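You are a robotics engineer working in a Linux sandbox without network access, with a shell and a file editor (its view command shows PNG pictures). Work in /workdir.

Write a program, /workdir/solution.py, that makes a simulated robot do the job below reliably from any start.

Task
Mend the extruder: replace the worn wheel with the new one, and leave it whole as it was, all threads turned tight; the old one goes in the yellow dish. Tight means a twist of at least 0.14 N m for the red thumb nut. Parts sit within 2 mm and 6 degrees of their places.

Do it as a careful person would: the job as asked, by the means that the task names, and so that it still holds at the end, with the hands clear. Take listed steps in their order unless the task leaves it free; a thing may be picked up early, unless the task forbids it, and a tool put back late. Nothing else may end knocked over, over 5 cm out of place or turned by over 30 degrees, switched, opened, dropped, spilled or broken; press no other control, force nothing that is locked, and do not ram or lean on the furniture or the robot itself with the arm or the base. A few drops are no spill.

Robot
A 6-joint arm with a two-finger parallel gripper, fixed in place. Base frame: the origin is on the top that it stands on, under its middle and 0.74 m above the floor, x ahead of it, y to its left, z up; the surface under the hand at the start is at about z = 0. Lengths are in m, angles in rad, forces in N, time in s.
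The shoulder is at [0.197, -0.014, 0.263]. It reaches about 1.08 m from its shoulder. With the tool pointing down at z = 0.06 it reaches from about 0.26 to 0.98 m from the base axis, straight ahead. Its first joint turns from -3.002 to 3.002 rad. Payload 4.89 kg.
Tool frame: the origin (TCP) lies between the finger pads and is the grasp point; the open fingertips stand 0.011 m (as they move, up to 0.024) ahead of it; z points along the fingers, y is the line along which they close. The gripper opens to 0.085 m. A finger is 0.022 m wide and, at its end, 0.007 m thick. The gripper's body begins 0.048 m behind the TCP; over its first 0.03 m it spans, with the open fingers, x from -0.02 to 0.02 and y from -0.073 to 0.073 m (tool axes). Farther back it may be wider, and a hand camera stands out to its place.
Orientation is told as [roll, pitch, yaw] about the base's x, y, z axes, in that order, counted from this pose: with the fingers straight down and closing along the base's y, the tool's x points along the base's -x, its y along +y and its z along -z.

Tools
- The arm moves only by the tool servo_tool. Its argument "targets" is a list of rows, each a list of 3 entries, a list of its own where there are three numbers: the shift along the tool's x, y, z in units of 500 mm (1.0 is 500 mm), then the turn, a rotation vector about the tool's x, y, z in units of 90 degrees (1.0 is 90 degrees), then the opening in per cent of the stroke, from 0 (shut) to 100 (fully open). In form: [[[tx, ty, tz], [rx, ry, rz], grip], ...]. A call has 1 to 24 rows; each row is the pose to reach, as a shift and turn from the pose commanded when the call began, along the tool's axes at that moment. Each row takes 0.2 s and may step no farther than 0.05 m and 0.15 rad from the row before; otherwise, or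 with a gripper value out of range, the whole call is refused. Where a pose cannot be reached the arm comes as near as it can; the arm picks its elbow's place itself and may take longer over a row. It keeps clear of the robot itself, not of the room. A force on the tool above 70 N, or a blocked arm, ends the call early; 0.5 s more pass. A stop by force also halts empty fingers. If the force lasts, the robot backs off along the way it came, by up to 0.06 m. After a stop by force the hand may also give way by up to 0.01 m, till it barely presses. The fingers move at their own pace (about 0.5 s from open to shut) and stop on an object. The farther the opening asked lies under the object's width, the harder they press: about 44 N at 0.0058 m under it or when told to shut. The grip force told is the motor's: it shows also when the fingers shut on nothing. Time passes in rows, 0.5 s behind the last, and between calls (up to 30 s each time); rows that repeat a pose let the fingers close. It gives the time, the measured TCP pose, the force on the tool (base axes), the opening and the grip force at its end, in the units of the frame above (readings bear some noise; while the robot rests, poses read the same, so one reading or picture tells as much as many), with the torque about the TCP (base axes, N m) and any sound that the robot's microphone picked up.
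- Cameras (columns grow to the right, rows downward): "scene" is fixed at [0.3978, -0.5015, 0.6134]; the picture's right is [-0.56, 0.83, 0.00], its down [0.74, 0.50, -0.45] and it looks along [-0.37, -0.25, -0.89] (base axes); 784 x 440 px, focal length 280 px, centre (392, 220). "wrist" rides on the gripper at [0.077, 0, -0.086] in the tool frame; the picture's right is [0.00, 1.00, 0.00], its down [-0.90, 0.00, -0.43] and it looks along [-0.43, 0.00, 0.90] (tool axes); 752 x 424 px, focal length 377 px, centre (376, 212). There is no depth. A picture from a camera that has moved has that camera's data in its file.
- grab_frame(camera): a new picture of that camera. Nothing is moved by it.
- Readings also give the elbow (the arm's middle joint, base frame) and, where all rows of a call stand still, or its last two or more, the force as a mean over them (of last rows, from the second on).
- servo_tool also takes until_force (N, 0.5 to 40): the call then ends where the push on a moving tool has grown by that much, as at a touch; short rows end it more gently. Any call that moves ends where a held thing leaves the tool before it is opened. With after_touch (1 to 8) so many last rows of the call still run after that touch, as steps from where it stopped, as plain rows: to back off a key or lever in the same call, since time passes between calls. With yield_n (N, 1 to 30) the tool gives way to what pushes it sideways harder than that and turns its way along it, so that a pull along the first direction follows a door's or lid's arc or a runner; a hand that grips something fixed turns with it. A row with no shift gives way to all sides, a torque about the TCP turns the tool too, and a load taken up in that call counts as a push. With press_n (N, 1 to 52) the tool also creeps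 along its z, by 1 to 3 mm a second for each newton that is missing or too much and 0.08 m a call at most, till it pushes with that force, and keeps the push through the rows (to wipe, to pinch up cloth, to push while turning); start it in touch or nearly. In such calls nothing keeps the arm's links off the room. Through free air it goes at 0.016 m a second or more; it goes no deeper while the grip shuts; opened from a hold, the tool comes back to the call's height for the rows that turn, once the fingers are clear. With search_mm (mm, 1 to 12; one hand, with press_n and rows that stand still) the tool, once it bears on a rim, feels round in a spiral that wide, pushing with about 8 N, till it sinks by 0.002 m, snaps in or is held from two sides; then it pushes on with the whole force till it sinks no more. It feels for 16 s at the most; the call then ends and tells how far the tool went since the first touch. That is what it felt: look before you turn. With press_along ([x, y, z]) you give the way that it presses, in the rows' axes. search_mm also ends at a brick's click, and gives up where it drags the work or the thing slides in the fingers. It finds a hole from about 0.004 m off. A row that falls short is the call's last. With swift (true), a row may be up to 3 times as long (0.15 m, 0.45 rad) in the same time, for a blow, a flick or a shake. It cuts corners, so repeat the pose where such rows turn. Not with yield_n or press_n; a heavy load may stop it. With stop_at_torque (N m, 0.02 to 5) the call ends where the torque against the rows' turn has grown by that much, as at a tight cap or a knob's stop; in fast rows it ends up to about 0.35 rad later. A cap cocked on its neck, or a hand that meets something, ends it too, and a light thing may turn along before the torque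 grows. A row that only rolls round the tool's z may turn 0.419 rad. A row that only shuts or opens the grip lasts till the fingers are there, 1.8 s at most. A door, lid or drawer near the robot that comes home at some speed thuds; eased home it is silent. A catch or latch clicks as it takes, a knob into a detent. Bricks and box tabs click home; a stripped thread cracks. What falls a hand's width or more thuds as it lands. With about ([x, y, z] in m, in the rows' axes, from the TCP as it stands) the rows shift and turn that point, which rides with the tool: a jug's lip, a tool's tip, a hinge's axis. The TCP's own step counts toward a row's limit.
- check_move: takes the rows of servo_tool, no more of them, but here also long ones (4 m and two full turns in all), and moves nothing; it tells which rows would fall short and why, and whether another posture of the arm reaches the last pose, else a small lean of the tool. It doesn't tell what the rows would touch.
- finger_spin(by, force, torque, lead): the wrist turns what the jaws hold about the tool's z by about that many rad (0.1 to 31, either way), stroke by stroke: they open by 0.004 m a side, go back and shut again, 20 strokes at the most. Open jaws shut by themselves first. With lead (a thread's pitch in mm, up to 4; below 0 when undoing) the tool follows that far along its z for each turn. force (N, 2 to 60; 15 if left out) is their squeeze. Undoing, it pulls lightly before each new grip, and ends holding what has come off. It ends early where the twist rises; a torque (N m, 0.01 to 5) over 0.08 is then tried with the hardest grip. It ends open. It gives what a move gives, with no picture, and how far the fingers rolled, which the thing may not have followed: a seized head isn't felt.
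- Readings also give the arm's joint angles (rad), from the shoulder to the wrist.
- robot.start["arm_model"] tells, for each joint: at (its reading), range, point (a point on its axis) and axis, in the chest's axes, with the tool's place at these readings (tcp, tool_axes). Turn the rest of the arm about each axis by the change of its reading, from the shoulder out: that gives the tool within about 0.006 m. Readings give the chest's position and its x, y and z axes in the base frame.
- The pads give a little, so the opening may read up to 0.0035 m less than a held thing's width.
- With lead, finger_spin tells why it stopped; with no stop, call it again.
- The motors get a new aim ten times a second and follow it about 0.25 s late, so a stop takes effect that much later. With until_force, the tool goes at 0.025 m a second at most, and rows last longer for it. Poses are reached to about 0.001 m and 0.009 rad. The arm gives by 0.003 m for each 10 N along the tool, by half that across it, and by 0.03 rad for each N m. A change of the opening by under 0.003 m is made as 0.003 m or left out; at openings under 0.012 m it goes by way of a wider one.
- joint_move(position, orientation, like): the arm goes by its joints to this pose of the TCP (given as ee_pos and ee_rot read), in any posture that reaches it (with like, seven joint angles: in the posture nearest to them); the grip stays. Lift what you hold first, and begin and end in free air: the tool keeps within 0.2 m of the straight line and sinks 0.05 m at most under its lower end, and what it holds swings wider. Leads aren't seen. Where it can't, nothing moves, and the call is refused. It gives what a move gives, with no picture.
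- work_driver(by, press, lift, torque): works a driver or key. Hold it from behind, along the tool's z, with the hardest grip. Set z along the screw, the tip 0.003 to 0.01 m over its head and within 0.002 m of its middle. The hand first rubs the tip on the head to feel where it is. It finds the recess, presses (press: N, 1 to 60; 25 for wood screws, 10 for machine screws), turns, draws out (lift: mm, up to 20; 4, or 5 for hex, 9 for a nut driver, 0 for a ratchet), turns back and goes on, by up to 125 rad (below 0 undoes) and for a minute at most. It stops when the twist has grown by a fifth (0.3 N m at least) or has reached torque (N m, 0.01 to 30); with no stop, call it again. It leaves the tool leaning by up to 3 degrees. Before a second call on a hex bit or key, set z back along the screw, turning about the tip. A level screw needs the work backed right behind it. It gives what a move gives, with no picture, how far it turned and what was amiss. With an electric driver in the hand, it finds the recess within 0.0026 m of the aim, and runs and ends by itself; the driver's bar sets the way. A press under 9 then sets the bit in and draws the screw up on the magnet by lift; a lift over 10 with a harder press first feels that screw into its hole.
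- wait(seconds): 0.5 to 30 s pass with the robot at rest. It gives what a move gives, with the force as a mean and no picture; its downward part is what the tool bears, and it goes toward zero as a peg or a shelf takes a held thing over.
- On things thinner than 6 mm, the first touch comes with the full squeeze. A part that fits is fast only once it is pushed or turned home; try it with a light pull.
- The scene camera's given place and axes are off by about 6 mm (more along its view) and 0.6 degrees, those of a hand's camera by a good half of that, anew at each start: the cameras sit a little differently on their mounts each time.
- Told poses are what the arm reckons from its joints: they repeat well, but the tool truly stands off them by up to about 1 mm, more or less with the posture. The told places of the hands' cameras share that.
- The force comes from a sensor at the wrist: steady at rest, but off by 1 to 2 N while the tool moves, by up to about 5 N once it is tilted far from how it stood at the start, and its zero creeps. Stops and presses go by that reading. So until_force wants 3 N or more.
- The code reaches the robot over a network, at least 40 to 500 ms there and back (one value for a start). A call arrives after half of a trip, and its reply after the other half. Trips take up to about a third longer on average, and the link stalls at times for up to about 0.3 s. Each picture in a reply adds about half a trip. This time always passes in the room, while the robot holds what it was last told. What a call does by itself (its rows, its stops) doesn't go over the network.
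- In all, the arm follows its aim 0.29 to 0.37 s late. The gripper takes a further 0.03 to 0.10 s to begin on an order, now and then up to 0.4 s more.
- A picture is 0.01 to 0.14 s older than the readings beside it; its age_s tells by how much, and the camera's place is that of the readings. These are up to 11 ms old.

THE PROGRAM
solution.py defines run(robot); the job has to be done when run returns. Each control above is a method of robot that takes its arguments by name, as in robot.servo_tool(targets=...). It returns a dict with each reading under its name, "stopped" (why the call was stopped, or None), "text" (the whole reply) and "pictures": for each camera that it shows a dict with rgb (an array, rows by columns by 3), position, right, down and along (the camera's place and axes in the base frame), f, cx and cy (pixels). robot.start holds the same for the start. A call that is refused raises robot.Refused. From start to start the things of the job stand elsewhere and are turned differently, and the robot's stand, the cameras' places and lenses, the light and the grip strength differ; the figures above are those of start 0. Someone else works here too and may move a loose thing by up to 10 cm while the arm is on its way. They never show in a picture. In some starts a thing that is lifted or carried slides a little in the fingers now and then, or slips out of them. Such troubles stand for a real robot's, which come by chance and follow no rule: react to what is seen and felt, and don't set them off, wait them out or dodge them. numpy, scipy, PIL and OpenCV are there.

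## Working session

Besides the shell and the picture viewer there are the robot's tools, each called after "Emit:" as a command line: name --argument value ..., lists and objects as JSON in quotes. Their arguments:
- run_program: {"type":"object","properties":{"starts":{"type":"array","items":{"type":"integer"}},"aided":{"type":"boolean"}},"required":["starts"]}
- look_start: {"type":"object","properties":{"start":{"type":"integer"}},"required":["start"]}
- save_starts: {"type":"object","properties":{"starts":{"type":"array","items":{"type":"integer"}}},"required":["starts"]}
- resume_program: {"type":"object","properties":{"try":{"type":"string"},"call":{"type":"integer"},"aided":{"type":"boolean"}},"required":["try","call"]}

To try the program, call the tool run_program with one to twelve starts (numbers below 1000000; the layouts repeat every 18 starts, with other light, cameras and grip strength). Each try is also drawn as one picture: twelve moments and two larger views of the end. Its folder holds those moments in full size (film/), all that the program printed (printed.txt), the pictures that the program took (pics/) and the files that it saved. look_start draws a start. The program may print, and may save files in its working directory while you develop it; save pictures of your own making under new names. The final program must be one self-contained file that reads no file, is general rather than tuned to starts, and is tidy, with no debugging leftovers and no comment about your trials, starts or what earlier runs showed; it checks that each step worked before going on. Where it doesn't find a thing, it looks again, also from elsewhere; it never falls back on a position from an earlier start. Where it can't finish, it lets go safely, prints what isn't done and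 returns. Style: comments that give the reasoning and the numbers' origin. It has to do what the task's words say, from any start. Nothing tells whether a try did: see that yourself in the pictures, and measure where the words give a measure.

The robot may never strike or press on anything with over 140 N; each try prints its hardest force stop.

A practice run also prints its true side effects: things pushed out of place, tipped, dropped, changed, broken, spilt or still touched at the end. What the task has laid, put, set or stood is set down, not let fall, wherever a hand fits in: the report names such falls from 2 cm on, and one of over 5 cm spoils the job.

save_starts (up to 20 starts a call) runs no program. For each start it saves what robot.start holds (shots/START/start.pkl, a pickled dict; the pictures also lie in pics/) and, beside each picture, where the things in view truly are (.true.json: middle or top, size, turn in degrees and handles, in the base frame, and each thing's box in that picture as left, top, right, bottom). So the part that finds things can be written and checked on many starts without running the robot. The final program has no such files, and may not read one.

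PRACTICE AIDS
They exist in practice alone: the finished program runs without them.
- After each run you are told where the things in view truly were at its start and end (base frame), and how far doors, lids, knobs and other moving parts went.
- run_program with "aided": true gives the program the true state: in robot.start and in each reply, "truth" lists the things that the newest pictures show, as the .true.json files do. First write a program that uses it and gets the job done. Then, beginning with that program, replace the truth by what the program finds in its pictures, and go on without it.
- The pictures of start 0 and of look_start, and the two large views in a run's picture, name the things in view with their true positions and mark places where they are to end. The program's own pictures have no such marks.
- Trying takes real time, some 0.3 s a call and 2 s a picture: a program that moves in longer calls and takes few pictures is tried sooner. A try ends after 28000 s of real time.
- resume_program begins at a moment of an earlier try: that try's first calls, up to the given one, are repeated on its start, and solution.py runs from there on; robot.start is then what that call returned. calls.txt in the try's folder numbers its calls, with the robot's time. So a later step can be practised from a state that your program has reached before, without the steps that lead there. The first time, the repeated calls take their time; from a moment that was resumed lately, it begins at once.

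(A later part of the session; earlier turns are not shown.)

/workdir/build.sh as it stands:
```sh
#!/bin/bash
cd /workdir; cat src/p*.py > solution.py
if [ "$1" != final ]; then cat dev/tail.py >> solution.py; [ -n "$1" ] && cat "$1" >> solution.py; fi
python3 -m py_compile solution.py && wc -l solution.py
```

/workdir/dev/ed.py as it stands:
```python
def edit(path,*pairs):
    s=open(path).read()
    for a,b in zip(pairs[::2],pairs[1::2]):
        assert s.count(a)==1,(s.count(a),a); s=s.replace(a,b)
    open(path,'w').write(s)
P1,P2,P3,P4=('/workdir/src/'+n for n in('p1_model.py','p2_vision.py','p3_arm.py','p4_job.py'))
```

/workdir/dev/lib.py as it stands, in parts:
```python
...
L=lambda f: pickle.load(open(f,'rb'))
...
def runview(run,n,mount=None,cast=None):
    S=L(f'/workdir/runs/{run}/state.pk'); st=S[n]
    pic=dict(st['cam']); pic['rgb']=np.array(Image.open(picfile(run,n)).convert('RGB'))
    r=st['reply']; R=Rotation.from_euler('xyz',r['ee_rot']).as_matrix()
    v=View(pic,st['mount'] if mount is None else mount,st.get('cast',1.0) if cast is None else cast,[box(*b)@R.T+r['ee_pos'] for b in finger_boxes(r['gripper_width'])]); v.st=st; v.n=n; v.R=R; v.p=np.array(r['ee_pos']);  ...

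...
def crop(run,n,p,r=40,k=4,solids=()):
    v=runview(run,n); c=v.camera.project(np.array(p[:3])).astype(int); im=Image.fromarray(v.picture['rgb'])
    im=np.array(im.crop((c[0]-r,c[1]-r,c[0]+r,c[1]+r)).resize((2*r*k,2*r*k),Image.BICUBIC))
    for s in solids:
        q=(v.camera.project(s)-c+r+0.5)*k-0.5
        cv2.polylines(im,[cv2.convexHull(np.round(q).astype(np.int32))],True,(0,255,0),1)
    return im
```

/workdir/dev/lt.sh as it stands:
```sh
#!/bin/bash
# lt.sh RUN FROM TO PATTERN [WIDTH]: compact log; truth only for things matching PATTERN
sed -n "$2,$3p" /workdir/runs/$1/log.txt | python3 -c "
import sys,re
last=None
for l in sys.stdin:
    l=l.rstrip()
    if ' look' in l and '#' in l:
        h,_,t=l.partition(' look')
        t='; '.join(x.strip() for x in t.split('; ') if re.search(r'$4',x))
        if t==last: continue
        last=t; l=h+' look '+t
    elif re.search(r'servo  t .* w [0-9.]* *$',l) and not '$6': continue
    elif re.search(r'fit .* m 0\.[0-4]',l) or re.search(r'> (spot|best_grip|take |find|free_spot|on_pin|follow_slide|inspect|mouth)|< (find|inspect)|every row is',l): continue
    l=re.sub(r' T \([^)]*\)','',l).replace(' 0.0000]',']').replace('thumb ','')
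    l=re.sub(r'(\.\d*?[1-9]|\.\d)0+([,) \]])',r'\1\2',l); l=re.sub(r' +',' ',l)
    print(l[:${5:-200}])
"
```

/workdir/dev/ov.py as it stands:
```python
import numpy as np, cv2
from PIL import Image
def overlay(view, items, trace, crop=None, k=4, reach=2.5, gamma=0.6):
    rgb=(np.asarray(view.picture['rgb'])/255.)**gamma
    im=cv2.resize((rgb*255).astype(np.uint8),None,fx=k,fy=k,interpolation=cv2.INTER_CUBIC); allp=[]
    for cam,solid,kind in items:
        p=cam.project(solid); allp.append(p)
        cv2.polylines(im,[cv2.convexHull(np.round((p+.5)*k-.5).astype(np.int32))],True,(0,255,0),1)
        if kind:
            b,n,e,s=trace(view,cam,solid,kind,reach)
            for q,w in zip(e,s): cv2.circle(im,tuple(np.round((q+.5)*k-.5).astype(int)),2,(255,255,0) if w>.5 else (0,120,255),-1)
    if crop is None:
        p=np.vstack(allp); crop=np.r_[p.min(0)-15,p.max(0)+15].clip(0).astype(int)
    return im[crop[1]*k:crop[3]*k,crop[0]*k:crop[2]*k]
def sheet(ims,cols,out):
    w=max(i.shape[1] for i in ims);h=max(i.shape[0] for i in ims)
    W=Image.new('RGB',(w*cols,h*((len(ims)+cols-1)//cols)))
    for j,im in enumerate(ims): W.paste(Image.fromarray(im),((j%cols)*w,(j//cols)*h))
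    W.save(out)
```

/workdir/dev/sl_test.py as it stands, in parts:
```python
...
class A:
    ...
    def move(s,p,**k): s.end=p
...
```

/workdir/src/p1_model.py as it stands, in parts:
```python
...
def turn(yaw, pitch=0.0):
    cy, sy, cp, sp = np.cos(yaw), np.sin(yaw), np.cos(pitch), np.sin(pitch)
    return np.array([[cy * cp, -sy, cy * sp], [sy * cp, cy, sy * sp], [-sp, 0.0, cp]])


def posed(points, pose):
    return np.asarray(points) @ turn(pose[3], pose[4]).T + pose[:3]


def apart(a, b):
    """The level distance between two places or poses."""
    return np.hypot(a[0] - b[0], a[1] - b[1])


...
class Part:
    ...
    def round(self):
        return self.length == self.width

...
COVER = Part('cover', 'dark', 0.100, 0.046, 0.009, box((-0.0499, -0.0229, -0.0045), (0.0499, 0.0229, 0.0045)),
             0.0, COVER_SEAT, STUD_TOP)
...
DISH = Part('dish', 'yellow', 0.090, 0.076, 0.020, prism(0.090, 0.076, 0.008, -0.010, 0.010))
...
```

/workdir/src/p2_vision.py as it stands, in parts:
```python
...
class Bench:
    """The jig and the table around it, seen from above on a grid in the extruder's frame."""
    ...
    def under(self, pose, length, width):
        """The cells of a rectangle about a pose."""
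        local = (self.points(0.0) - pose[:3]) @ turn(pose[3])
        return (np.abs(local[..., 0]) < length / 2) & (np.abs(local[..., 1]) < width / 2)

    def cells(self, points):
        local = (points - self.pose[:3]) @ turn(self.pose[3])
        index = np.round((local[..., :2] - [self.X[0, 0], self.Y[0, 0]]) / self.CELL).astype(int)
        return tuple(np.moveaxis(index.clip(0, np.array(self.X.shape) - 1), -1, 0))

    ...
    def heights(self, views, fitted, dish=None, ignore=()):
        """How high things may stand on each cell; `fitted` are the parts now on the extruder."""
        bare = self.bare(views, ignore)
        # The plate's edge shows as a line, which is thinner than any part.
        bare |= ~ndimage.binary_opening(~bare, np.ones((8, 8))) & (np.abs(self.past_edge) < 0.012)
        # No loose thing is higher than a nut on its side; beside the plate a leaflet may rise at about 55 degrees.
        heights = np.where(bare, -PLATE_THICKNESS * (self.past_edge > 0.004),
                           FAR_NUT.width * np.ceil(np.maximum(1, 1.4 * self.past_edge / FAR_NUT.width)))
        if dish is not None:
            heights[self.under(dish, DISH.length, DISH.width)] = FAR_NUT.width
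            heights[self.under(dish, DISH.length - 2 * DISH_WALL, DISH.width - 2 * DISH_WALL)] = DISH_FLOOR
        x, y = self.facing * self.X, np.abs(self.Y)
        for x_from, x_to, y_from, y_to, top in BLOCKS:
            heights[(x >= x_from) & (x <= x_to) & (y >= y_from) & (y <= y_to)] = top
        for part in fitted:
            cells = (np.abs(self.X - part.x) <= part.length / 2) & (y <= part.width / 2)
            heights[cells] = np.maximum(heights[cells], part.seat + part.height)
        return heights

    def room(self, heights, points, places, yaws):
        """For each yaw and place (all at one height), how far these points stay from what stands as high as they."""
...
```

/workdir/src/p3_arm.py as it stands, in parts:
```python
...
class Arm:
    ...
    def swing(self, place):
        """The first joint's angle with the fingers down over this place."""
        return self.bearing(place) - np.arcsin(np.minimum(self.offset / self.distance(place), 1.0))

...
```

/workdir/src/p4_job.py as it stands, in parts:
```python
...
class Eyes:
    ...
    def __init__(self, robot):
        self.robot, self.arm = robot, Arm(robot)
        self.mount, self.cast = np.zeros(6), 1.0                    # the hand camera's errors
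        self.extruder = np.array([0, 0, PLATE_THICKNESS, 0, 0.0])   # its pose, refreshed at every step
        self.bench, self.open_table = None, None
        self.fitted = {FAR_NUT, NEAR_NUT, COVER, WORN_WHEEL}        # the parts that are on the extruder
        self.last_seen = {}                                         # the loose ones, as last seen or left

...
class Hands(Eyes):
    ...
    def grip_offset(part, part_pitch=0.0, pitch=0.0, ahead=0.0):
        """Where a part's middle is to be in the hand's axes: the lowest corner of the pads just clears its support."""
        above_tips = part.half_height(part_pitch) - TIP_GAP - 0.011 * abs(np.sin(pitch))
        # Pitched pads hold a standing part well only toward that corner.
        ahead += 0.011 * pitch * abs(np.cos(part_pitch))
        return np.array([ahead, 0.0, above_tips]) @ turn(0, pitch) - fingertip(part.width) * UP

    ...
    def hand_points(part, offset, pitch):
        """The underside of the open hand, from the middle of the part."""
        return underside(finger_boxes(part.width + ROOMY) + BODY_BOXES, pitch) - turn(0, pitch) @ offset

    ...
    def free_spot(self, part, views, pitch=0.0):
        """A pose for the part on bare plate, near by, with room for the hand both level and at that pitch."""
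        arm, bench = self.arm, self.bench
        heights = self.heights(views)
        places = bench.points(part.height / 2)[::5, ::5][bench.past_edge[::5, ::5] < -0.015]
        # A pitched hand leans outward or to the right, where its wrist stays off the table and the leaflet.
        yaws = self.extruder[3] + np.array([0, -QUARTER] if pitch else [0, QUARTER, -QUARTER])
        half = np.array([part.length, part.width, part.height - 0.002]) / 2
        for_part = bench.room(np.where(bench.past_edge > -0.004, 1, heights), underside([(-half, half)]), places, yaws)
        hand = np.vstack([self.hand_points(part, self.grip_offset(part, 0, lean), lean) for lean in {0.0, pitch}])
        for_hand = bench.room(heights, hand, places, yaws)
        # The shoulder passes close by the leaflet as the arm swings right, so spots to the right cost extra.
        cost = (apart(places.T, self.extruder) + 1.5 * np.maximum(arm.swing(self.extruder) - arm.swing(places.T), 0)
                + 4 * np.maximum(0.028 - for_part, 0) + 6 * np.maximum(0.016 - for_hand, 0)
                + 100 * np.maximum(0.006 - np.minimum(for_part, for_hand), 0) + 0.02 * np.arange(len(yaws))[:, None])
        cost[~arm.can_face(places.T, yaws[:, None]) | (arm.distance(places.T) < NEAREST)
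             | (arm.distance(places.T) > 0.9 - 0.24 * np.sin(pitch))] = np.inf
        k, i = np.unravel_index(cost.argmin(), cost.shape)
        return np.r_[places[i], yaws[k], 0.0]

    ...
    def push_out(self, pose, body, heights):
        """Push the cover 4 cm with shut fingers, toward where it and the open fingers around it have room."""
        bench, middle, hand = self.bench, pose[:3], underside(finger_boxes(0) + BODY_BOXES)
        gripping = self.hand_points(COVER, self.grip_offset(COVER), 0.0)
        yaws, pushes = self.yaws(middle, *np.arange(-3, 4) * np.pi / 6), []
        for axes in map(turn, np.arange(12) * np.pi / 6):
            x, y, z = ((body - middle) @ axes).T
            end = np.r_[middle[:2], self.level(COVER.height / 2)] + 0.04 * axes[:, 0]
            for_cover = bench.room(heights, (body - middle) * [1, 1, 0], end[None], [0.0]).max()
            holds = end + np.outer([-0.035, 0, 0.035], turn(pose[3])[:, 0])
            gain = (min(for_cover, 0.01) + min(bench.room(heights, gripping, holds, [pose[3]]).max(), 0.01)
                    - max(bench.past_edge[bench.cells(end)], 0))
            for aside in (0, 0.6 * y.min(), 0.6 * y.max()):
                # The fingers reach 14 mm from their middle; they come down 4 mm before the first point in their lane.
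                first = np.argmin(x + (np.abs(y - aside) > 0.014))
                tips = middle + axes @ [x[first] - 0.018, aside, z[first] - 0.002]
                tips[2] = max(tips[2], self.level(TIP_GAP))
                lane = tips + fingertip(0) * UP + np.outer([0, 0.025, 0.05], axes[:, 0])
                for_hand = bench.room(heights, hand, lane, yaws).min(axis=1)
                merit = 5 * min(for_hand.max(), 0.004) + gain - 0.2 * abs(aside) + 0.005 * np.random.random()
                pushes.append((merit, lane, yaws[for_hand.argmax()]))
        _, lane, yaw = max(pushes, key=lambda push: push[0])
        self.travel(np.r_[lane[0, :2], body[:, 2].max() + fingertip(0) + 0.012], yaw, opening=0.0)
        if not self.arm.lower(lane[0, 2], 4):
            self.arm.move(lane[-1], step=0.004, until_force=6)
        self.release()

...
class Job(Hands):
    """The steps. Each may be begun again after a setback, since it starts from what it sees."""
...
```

```bash
cd /workdir; grep "TROUBLE\|slanting \[\|> push_out\|> grasp_at\|<!\|STOP [^t]\|until_force': 6" runs/035_start9/log.txt | grep -v "0.0580 0.0090" | sed 's/ T (.*) w/ w/; s/0\+\([,)]\)/\1/g' | cut -c1-170
```

```text
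    slanting [0.6133 0.1765 0.0138] [0.0074 0.0210 0.9998] match 0.9581
  > push_out [0.6133 0.1765 0.0138 1.2311 0.0000]
   #27 servo {'until_force': 6} t 1844.3000 (0.6114, 0.1408, 0.0369) (-0.002, 0.002, 2.365) F (-0.6, 0., 0.1) w 0.0000  
> TROUBLE drop cover 0.0000 0.0000 0.1370
     slanting [0.5228 0.1690 0.0875] [0.0018 0.0021 1.0000] match 0.7840
   > grasp_at cover [0.5228 0.1690 0.1010] -1.5445 0.0000 0.0578 0.0127
> TROUBLE drop cover 0.0750 0.0000 0.1370
     slanting [0.5886 0.2406 0.0339] [0.2451 0.0447 0.9685] match 0.6769
   > grasp_at cover [0.6019 0.2547 0.0512] 0.8006 0.0000 0.0585 0.0217
> TROUBLE drop cover 0.0000 0.0300 0.1370
    slanting [0.4693 0.2266 0.0168] [0.0022 0.1739 0.9848] match 0.9703
  > push_out [0.4693 0.2266 0.0168 0.5980 0.0000]
   #238 servo {'until_force': 6} t 2372.4000 (0.477, 0.2499, 0.0367) (0., 0.002, -0.779) F (0.2, 0.4, 0.2) w 0.0000  
    slanting [0.4465 0.2001 0.0134] [0.0036 0.0031 1.0000] match 0.9967
  > push_out [0.4465 0.2001 0.0134 0.7744 0.0000]
   #259 servo {'until_force': 6} t 2434.4000 (0.4115, 0.183, 0.0411) (0.002, 0.002, 1.841) F (-0.3, 0.4, 0.2) w 0.0000 stops so far: 1, the hardest at 70 N STOP stopped i
    slanting [0.4643 0.2169 0.0135] [0.0080 0.0094 0.9999] match 0.9424
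  > push_out [0.4643 0.2169 0.0135 0.7073 0.0000]
   #281 servo {'until_force': 6} t 2501.8000 (0.471, 0.2427, 0.0371) (-0.002, 0., -0.775) F (0.6, -0.3, 0.2) w 0.0000 stops so far: 1, the hardest at 70 N 
    slanting [0.4410 0.1923 0.0137] [0.0059 0.0038 1.0000] match 0.9903
  > grasp_at cover [0.4137 0.1631 0.0336] 0.8178 0.0000 0.0578 0.0065
    slanting [0.5153 0.2888 0.0141] [0.0162 0.0050 0.9999] match 0.9692
  > grasp_at cover [0.5153 0.2888 0.0336] 3.9344 0.0000 0.0578 0.0075
<! pick_up Setback('the cover does not stay upright')
> TROUBLE drop cover -0.0100 -0.0500 0.1370
     slanting [0.5582 0.1341 0.0525] [0.8285 0.0004 0.5600] match 0.7887
   > grasp_at cover [0.5607 0.1291 0.0577] -4.2457 0.0000 0.0578 0.0602
> TROUBLE drop cover 0.0120 0.0020 0.1370
     slanting [0.5303 0.1790 0.1074] [0.0036 0.0116 0.9999] match 0.8325
   > grasp_at cover [0.5303 0.1790 0.1207] 0.8114 0.0000 0.0579 0.0132
> TROUBLE drop cover 0 -0.0680 0.1370
     slanting [0.5697 0.1235 0.0175] [0.0049 0.2046 0.9788] match 0.9032
   > push_out [0.5697 0.1235 0.0175 -2.3192 0.0000]
    #557 servo {'until_force': 6} t 3179.0000 (0.5655, 0.0957, 0.0364) (0., 0.002, 1.841) F (-0.5, 0., 0.3) w 0.0000 stops so far: 1, the hardest at 70 N 
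    slanting [0.6011 0.1484 0.0172] [0.0045 0.1806 0.9835] match 0.9850
  > grasp_at cover [0.6294 0.1767 0.0336] 3.9247 0.0000 0.0587 0.0139
```

```bash
cd /workdir && n=$(grep -n "#259 " runs/035_start9/log.txt | cut -d: -f1); sed -n "$((n-5)),$((n+2))p" runs/035_start9/log.txt | sed 's/0\+\([,)]\)/\1/g' | cut -c1-330;  n=$(grep -n "does not stay upright" runs/035_start9/log.txt | head -1 | cut -d: -f1); dev/lt.sh 035_start9 $((n-110)) $((n+22)) cover 130 | grep "free_spot\|best_grip\|look\|put_down"; python3 - <<'P'
exec(open('/workdir/dev/lib.py').read())
S=L('/workdir/runs/035_start9/state.pk'); ks=[k for k in sorted(S) if 240<k<266]; print(ks)
ex=S[ks[0]]['extruder']
for p in ([0.4465,0.2001,0],[0.4115,0.183,0.0411],[0.399,0.126,0]): print(np.round((np.array(p)-ex[:3])@turn(ex[3]),3))
ims=[crop('035_start9',n,[0.4465,0.2001,0.0134],r=130,k=2) for n in (ks[-5],ks[-4],ks[-1])]
Image.fromarray(np.hstack(ims)).save('/workdir/dev/lean50.png')
P
```

```text
  < slanting_grips ()
  > push_out [0.4465 0.2001 0.0134 0.7744 0.0000]
   #256 servo  t 2426.9000 (0.3941, 0.1518, 0.1466) (-0.009, 0.002, 1.838) F (0.2, -0.2, 0.3) T (0.05, 0., 0.03) w 0.0000  
   #257 servo  t 2428.5000 (0.3944, 0.1524, 0.0541) (0., 0.003, 1.839) F (-0.2, 0.1, 0.6) T (-0.01, -0.02, 0.06) w 0.0000  
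   #258 servo {'until_force': 4} t 2431.2000 (0.3944, 0.1522, 0.0398) (-0.002, 0.003, 1.839) F (-0.1, 0., 0.6) T (0.03, 0.01, 0.02) w 0.0000  
   #259 servo {'until_force': 6} t 2434.4000 (0.4115, 0.183, 0.0411) (0.002, 0.002, 1.841) F (-0.3, 0.4, 0.2) T (-0.04, -0.03, 0.01) w 0.0000 stops so far: 1, the hardest at 70 N STOP stopped in row 11: the force on the tool passed its limit at 70 N (the readings are from a
   #260 servo  t 2436.7000 (0.4113, 0.183, 0.1473) (-0.002, 0.002, 1.841) F (0., 0.1, -0.2) T (0.01, 0.01, -0.01) w 0.0000 stops so far: 1, the hardest at 70 N 
 > find cover
 #284 look r cover [0.441, 0.192, 0.014] y-133.0 t180
 < best_grip (0.8211, 0.0, -0.016)
 < free_spot [0.5149 0.2894 0.0141 0.7923]
 > put_down [0.5149 0.2894 0.0141 0.7923] 0.8500
 #309 look r cover [0.515, 0.289, 0.044] y-134.0 t180
 #315 look r cover [0.515, 0.289, 0.014] y-135.0 t180
 < best_grip (0.7915, 0.0, -0.002)
 < free_spot [0.4165 0.2039 0.0141 0.7923]
 > put_down [0.4165 0.2039 0.0141 0.7923] 0.8500
 #342 look r cover [0.417, 0.204, 0.043] y45.0 t179
 #348 look r cover [0.417, 0.204, 0.014] y45.0 t180
 < best_grip (0.7922, 0.0, 0.01)
[241, 243, 246, 249, 252, 255, 262, 264]
[-0.032  0.076 -0.01 ]
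[-0.068  0.089  0.032]
[-0.118  0.058 -0.01 ]
```

View /workdir/dev/lean50.png

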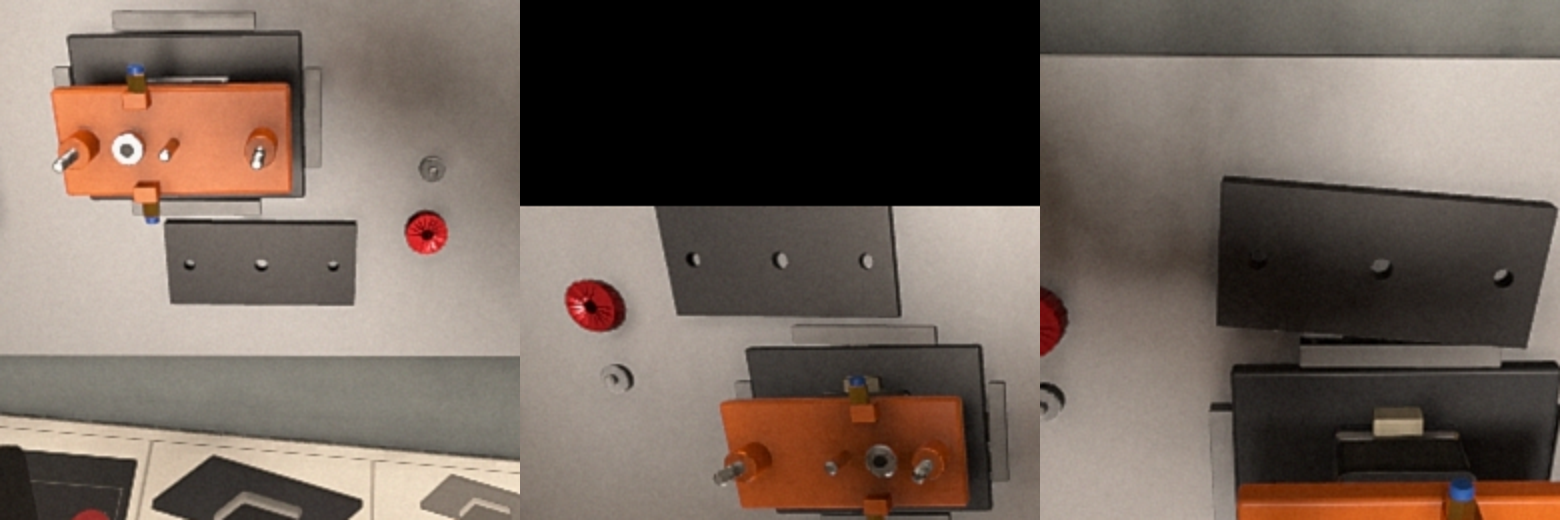

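```bash
cd /workdir && python3 - <<'P'
exec(open('/workdir/dev/ed.py').read())
edit(P4,'''self.arm.move(lane[-1], step=0.004, until_force=6)''','''self.arm.move(lane[-1], step=0.001, until_force=5)''')
exec(open('/workdir/dev/lib.py').read())
ims=[]
for ns,pose in (((315,317),[0.5153,0.2888,0.0141,0.7915,0]),((348,350),[0.417,0.204,0.0141,0.7922,0])):
    vs=[runview('035_start9',n) for n in ns]; ex=vs[0].st['extruder']; b=Bench(ex,1); pose=np.array(pose)
    j=Job.__new__(Job); j.extruder=ex; j.bench=b; j.fitted=set(); j.last_seen={DISH:vs[0].st['last_seen']['dish']}
    h=j.heights(vs,[posed(COVER.solid,pose)]); im=np.dstack([np.clip((h+0.01)/0.06,0,1)*255]*3).astype(np.uint8)
    im[b.under(pose,0.1,0.046),2]=200
    pts=j.hand_points(COVER,j.grip_offset(COVER),0); print(b.room(h,pts,pose[None,:3],[pose[3]]))
    im[b.cells(pts[pts[:,2]<0.02]@turn(pose[3]).T+pose[:3])]=(255,0,0)
    ims+=[cv2.resize(im[120:320,100:280],None,fx=2,fy=2,interpolation=cv2.INTER_NEAREST)]+[cv2.resize(v.picture['rgb'],None,fx=.7,fy=.7) for v in vs]
sheet(ims,3,'/workdir/dev/lean50.png')
P
```

```text
[[-0.002]]
[[0.01]]
```

View /workdir/dev/lean50.png

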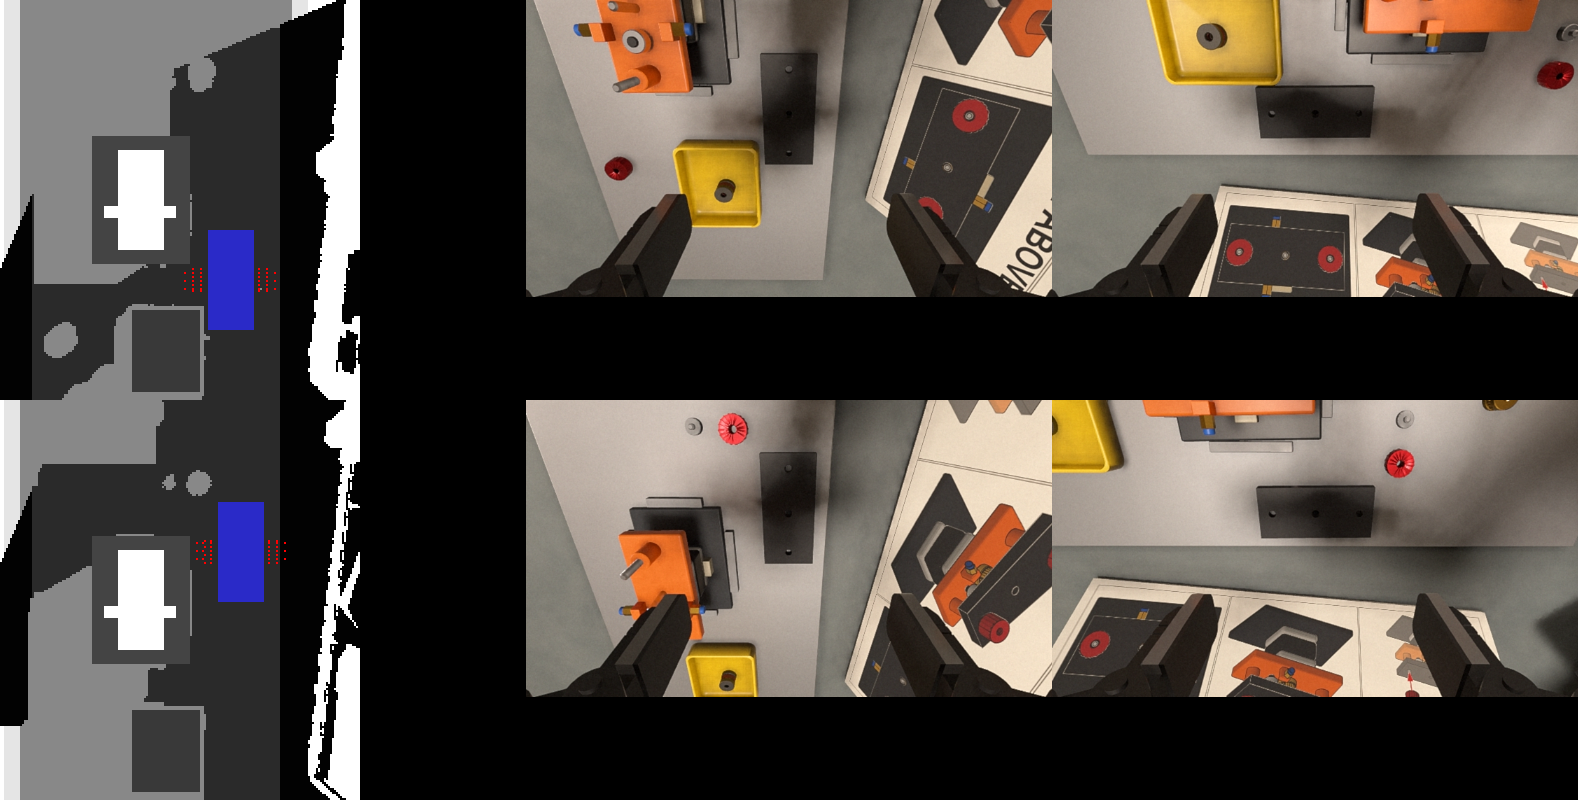

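```bash
cd /workdir && python3 - <<'P'
exec(open('/workdir/dev/ed.py').read())
edit(P2,
'''        # The plate's edge shows as a line, which is thinner than any part.
        bare |= ~ndimage.binary_opening(~bare, np.ones((8, 8))) & (np.abs(self.past_edge) < 0.012)
''','''        # Specks are grain, and the plate's edge shows as a line that is thinner than any part.
        bare = np.where(np.abs(self.past_edge) < 0.012,
                        *(~ndimage.binary_opening(~bare, np.ones((size, size))) for size in (8, 3)))
''')
edit(P4,
'''        cost = (apart(places.T, self.extruder) + 1.5 * np.maximum(arm.swing(self.extruder) - arm.swing(places.T), 0)
''','''        cost = (np.maximum(apart(places.T, self.extruder), 0.1 + part.length)
                + 1.5 * np.maximum(arm.swing(self.extruder) - arm.swing(places.T), 0)
''',
"does not stay upright","could not be set upright in the open")
P
./build.sh final; awk 'length>120{print FILENAME": "FNR": "length}' src/*.py; sed -n '/^class Hands/,/^class Job/p' src/p4_job.py | sed -n '135,300p'
```

```text
1419 solution.py
src/p4_job.py: 107: 121
    def carry(self, pose, clearance, most=0.3):
        """Lift the held part gently over the extruder's height, and bring it above a pose."""
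        tcp, pitch = self.hand_for(pose, most)
        hangs = self.held.half_height(self.in_hand[4]) - self.in_hand[2]
        self.arm.rise(self.level(max(CARRY, STUD_TOP + 0.014 + hangs)), step=0.012)
        self.check_hold()
        self.arm.move([tcp[0], tcp[1], self.arm.aim[2]], pose[3], pitch, step=0.025)
        self.check_hold()
        self.arm.move(tcp + clearance * UP, pose[3], pitch, step=0.02)
        self.check_hold()

    def release(self):
        if self.arm.squeezing:
            self.arm.jaws(self.arm.opening + ROOMY)
            if self.held is COVER_ON_EDGE:
                # The hand cannot lay it over; one finger tips it, and the other keeps out of its way.
                self.arm.jaws(COVER.width + ROOMY)
                self.arm.move(self.arm.aim + COVER.width * turn(self.arm.yaw)[:, 1], until_force=5)
        self.held = None
        self.arm.rise(self.level(CARRY))

    def put_down(self, pose, most=0.3, early=0.010):
        """Set the held part down by touch, and let go once it stands, unless it touches more than `early` too high."""
        self.carry(pose, 0.030, most)
        self.follow_slide()
        tcp, pitch = self.hand_for(pose, most)
        self.arm.move(tcp + 0.022 * UP, pose[3], pitch)
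        self.arm.lower(tcp[2] - 0.014, 4)
        self.check_hold()
        if self.arm.position[2] > tcp[2] + early:
            raise Setback(f'something is in the way under the {self.held.name}')
        self.last_seen[self.held] = pose + [0, 0, 0, 0, pitch + self.in_hand[4]]
        self.release()

    def empty_hand(self):
        """Set down what the fingers still hold, or note where it has left them."""
        if self.held and self.arm.holds(self.held):
            spot = self.way_back.pop(self.held, None)
            if spot is None:
                spot = self.free_spot(self.held, self.from_both_sides(0.14, CLOSE))
            self.put_down(spot, early=np.inf)
        elif self.held:
            self.last_seen[self.held] = np.r_[self.arm.position[:2], self.level(0), self.arm.yaw, 0.0]
        self.release()

    def slanting_grips(self, middle, axes, body, heights):
        """The grips with room for a level hand on the cover, across its width or its thickness, the best first."""
        grips = []
        for (part, across), side, along, bite in itertools.product(zip((COVER, COVER_ON_EDGE), axes.T[1:]), (-1, 1),
                                                                   np.linspace(-0.04, 0.04, 9), (0.008, 0.002)):
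            yaw, tips = np.arctan2(across[1], across[0]) + side * QUARTER, middle + along * axes[:, 0]
            # The tips go past the middle of the lower side, and open around all that stands between them.
            floor = self.level(min(heights[self.bench.cells(tips)], 0) + TIP_GAP)
            tips[2] = max(tips[2] - abs(across[2]) * part.width / 2 - bite, floor)
            x, y, z = ((body - tips) @ turn(yaw)).T
            between = y[(np.abs(x) < 0.014) & (z > -0.005)]
            # Jaws that meet a side at over 50 degrees skid off it, and the palm is 70 mm above the tips.
            if abs(across[2]) > 0.76 or not len(between) or np.ptp(between) + ROOMY > 0.085 or z.max() > 0.064:
                continue
            opening = np.ptp(between) + ROOMY
            tcp = tips + turn(yaw) @ [0, (between.min() + between.max()) / 2, fingertip(part.width)]
            gap = self.bench.room(heights, underside(finger_boxes(opening) + BODY_BOXES), tcp[None], [yaw])[0, 0]
            length = axes[:, 0] @ turn(yaw)
            lean = -np.arctan(length[2] / length[0])
            # Best is a roomy grip square to the sides and near the middle, from which pitching lays the cover flat.
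            merit = (min(gap, 0.012) / 2 + bite / 2 - 0.008 * across[2] ** 2 - 0.04 * abs(along)
                     - 0.002 * (part is COVER_ON_EDGE) - 0.002 * max(lean, 0))
            if gap > 0.001 and self.arm.can_face(tcp, yaw):
                grips.append((merit, part, tcp, yaw, opening, z.max(), lean))
        return [grip[1:] for grip in sorted(grips, key=lambda grip: -grip[0])]

    def push_out(self, pose, body, heights):
        """Push the cover 4 cm with shut fingers, toward where it and the open fingers around it have room."""
        bench, middle, hand = self.bench, pose[:3], underside(finger_boxes(0) + BODY_BOXES)
        gripping = self.hand_points(COVER, self.grip_offset(COVER), 0.0)
        yaws, pushes = self.yaws(middle, *np.arange(-3, 4) * np.pi / 6), []
        for axes in map(turn, np.arange(12) * np.pi / 6):
            x, y, z = ((body - middle) @ axes).T
            end = np.r_[middle[:2], self.level(COVER.height / 2)] + 0.04 * axes[:, 0]
            for_cover = bench.room(heights, (body - middle) * [1, 1, 0], end[None], [0.0]).max()
            holds = end + np.outer([-0.035, 0, 0.035], turn(pose[3])[:, 0])
            gain = (min(for_cover, 0.01) + min(bench.room(heights, gripping, holds, [pose[3]]).max(), 0.01)
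                    - max(bench.past_edge[bench.cells(end)], 0))
            for aside in (0, 0.6 * y.min(), 0.6 * y.max()):
                # The fingers reach 14 mm from their middle; they come down 4 mm before the first point in their lane.
                first = np.argmin(x + (np.abs(y - aside) > 0.014))
                tips = middle + axes @ [x[first] - 0.018, aside, z[first] - 0.002]
                tips[2] = max(tips[2], self.level(TIP_GAP))
                lane = tips + fingertip(0) * UP + np.outer([0, 0.025, 0.05], axes[:, 0])
                for_hand = bench.room(heights, hand, lane, yaws).min(axis=1)
                merit = 5 * min(for_hand.max(), 0.004) + gain - 0.2 * abs(aside) + 0.005 * np.random.random()
                pushes.append((merit, lane, yaws[for_hand.argmax()]))
        _, lane, yaw = max(pushes, key=lambda push: push[0])
        self.travel(np.r_[lane[0, :2], body[:, 2].max() + fingertip(0) + 0.012], yaw, opening=0.0)
        if not self.arm.lower(lane[0, 2], 4):
            self.arm.move(lane[-1], step=0.001, until_force=5)
        self.release()

    def lay_out_cover(self):
        """Bring the cover from where it leans, stands or is hemmed in after a fall to lie flat in the open."""
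        views = self.from_both_sides(-0.06) + self.from_both_sides(0.1)
        # The robot's own body is dark too, and overhangs the near end of the plate.
        region = (self.bench.past_edge < 0) & (self.arm.distance(self.bench.points(0.0).T).T > NEAREST)
        middle, axes, match = self.bench.slanting_cover(views, region)
        if match < 0.65:
            raise Setback('the cover was not found')
        pose = self.last_seen[COVER] = np.r_[middle, np.arctan2(axes[1, 0], axes[0, 0]), 0.0]
        body = lattice(COVER.solid[0], COVER.solid[-1], 0.003) @ axes.T + middle
        heights = self.heights(views, [body])
        for part, tcp, yaw, opening, depth, lean in self.slanting_grips(middle, axes, body, heights):
            if self.arm.reaches(tcp, yaw, 0.0):
                spot = self.free_spot(COVER, views, np.clip(-lean, 0, PITCH_FORTH))
                try:
                    self.grasp_at(part, tcp, yaw, 0.0, opening, depth)
                except Setback:
                    self.release()
                    break
                self.held, self.in_hand_match, self.last_seen[COVER] = part, 0.0, spot
                self.in_hand = np.r_[((middle - self.arm.position) @ self.arm.attitude) * [1, 0, 1], 0, lean]
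                return self.put_down(spot + [0, 0, (part.height - COVER.height) / 2, 0, 0], PITCH_FORTH, early=np.inf)
        self.push_out(pose, body, heights)

    def find(self, part):
        try:
            return super().find(part)
        except Setback:
            if part is not COVER:
                raise
        self.lay_out_cover()
        return super().find(part)

    def pick_up(self, part, ahead=0.0, upright=True):
        """Find a loose part and take it with a level hand.

        One that has toppled is rolled on by pitching the hand, till it tips upright as it is set down;
        one that only a leaning hand gets at is moved to a free spot first. Turning a nut over takes two rolls.
        """
        for _ in range(5):
            pose, views = self.find(part)
            # The height of what it lies on is known better than pictures tell its own.
            support = self.heights(views, [posed(part.solid, pose)])[self.bench.cells(pose[:3])]
            if abs(pose[2] - self.level(support + part.half_height(pose[4]))) < 0.003:
                pose[2] = self.level(support + part.half_height(pose[4]))
            toppled = abs(pose[4]) > 1
            yaw, pitch, room = self.best_grip(part, pose, views, ahead)
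            if part is COVER and room < 0.001:
                self.lay_out_cover()
                continue
            if not (upright and (toppled or pitch)):
                if support == 0:
                    self.way_back[part] = np.r_[pose[:2], self.level(part.height / 2), yaw, 0.0]
                return self.take(part, pose, yaw, pitch, ahead)
            views += self.from_both_sides()
            yaw, pitch, _ = self.best_grip(part, pose, views, wanted=PITCH_BACK * toppled)
            most = PITCH_FORTH if toppled else pitch
            spot = self.free_spot(part, views, most)
            self.take(part, pose, yaw, pitch)
            self.put_down(spot, most)
        raise Setback(f'the {part.name} could not be set upright in the open')

    def thread_on(self, pose, force):
        """Lower the held part over its pins to a pose, feeling for them if it lands on their tips."""
        part = self.held
        depth = self.level(part.pin_top) - (pose[2] - part.height / 2)
        self.carry(pose, depth + 0.010)
        if not self.follow_slide() or abs(self.in_hand[4]) > 0.12 or np.any(
```

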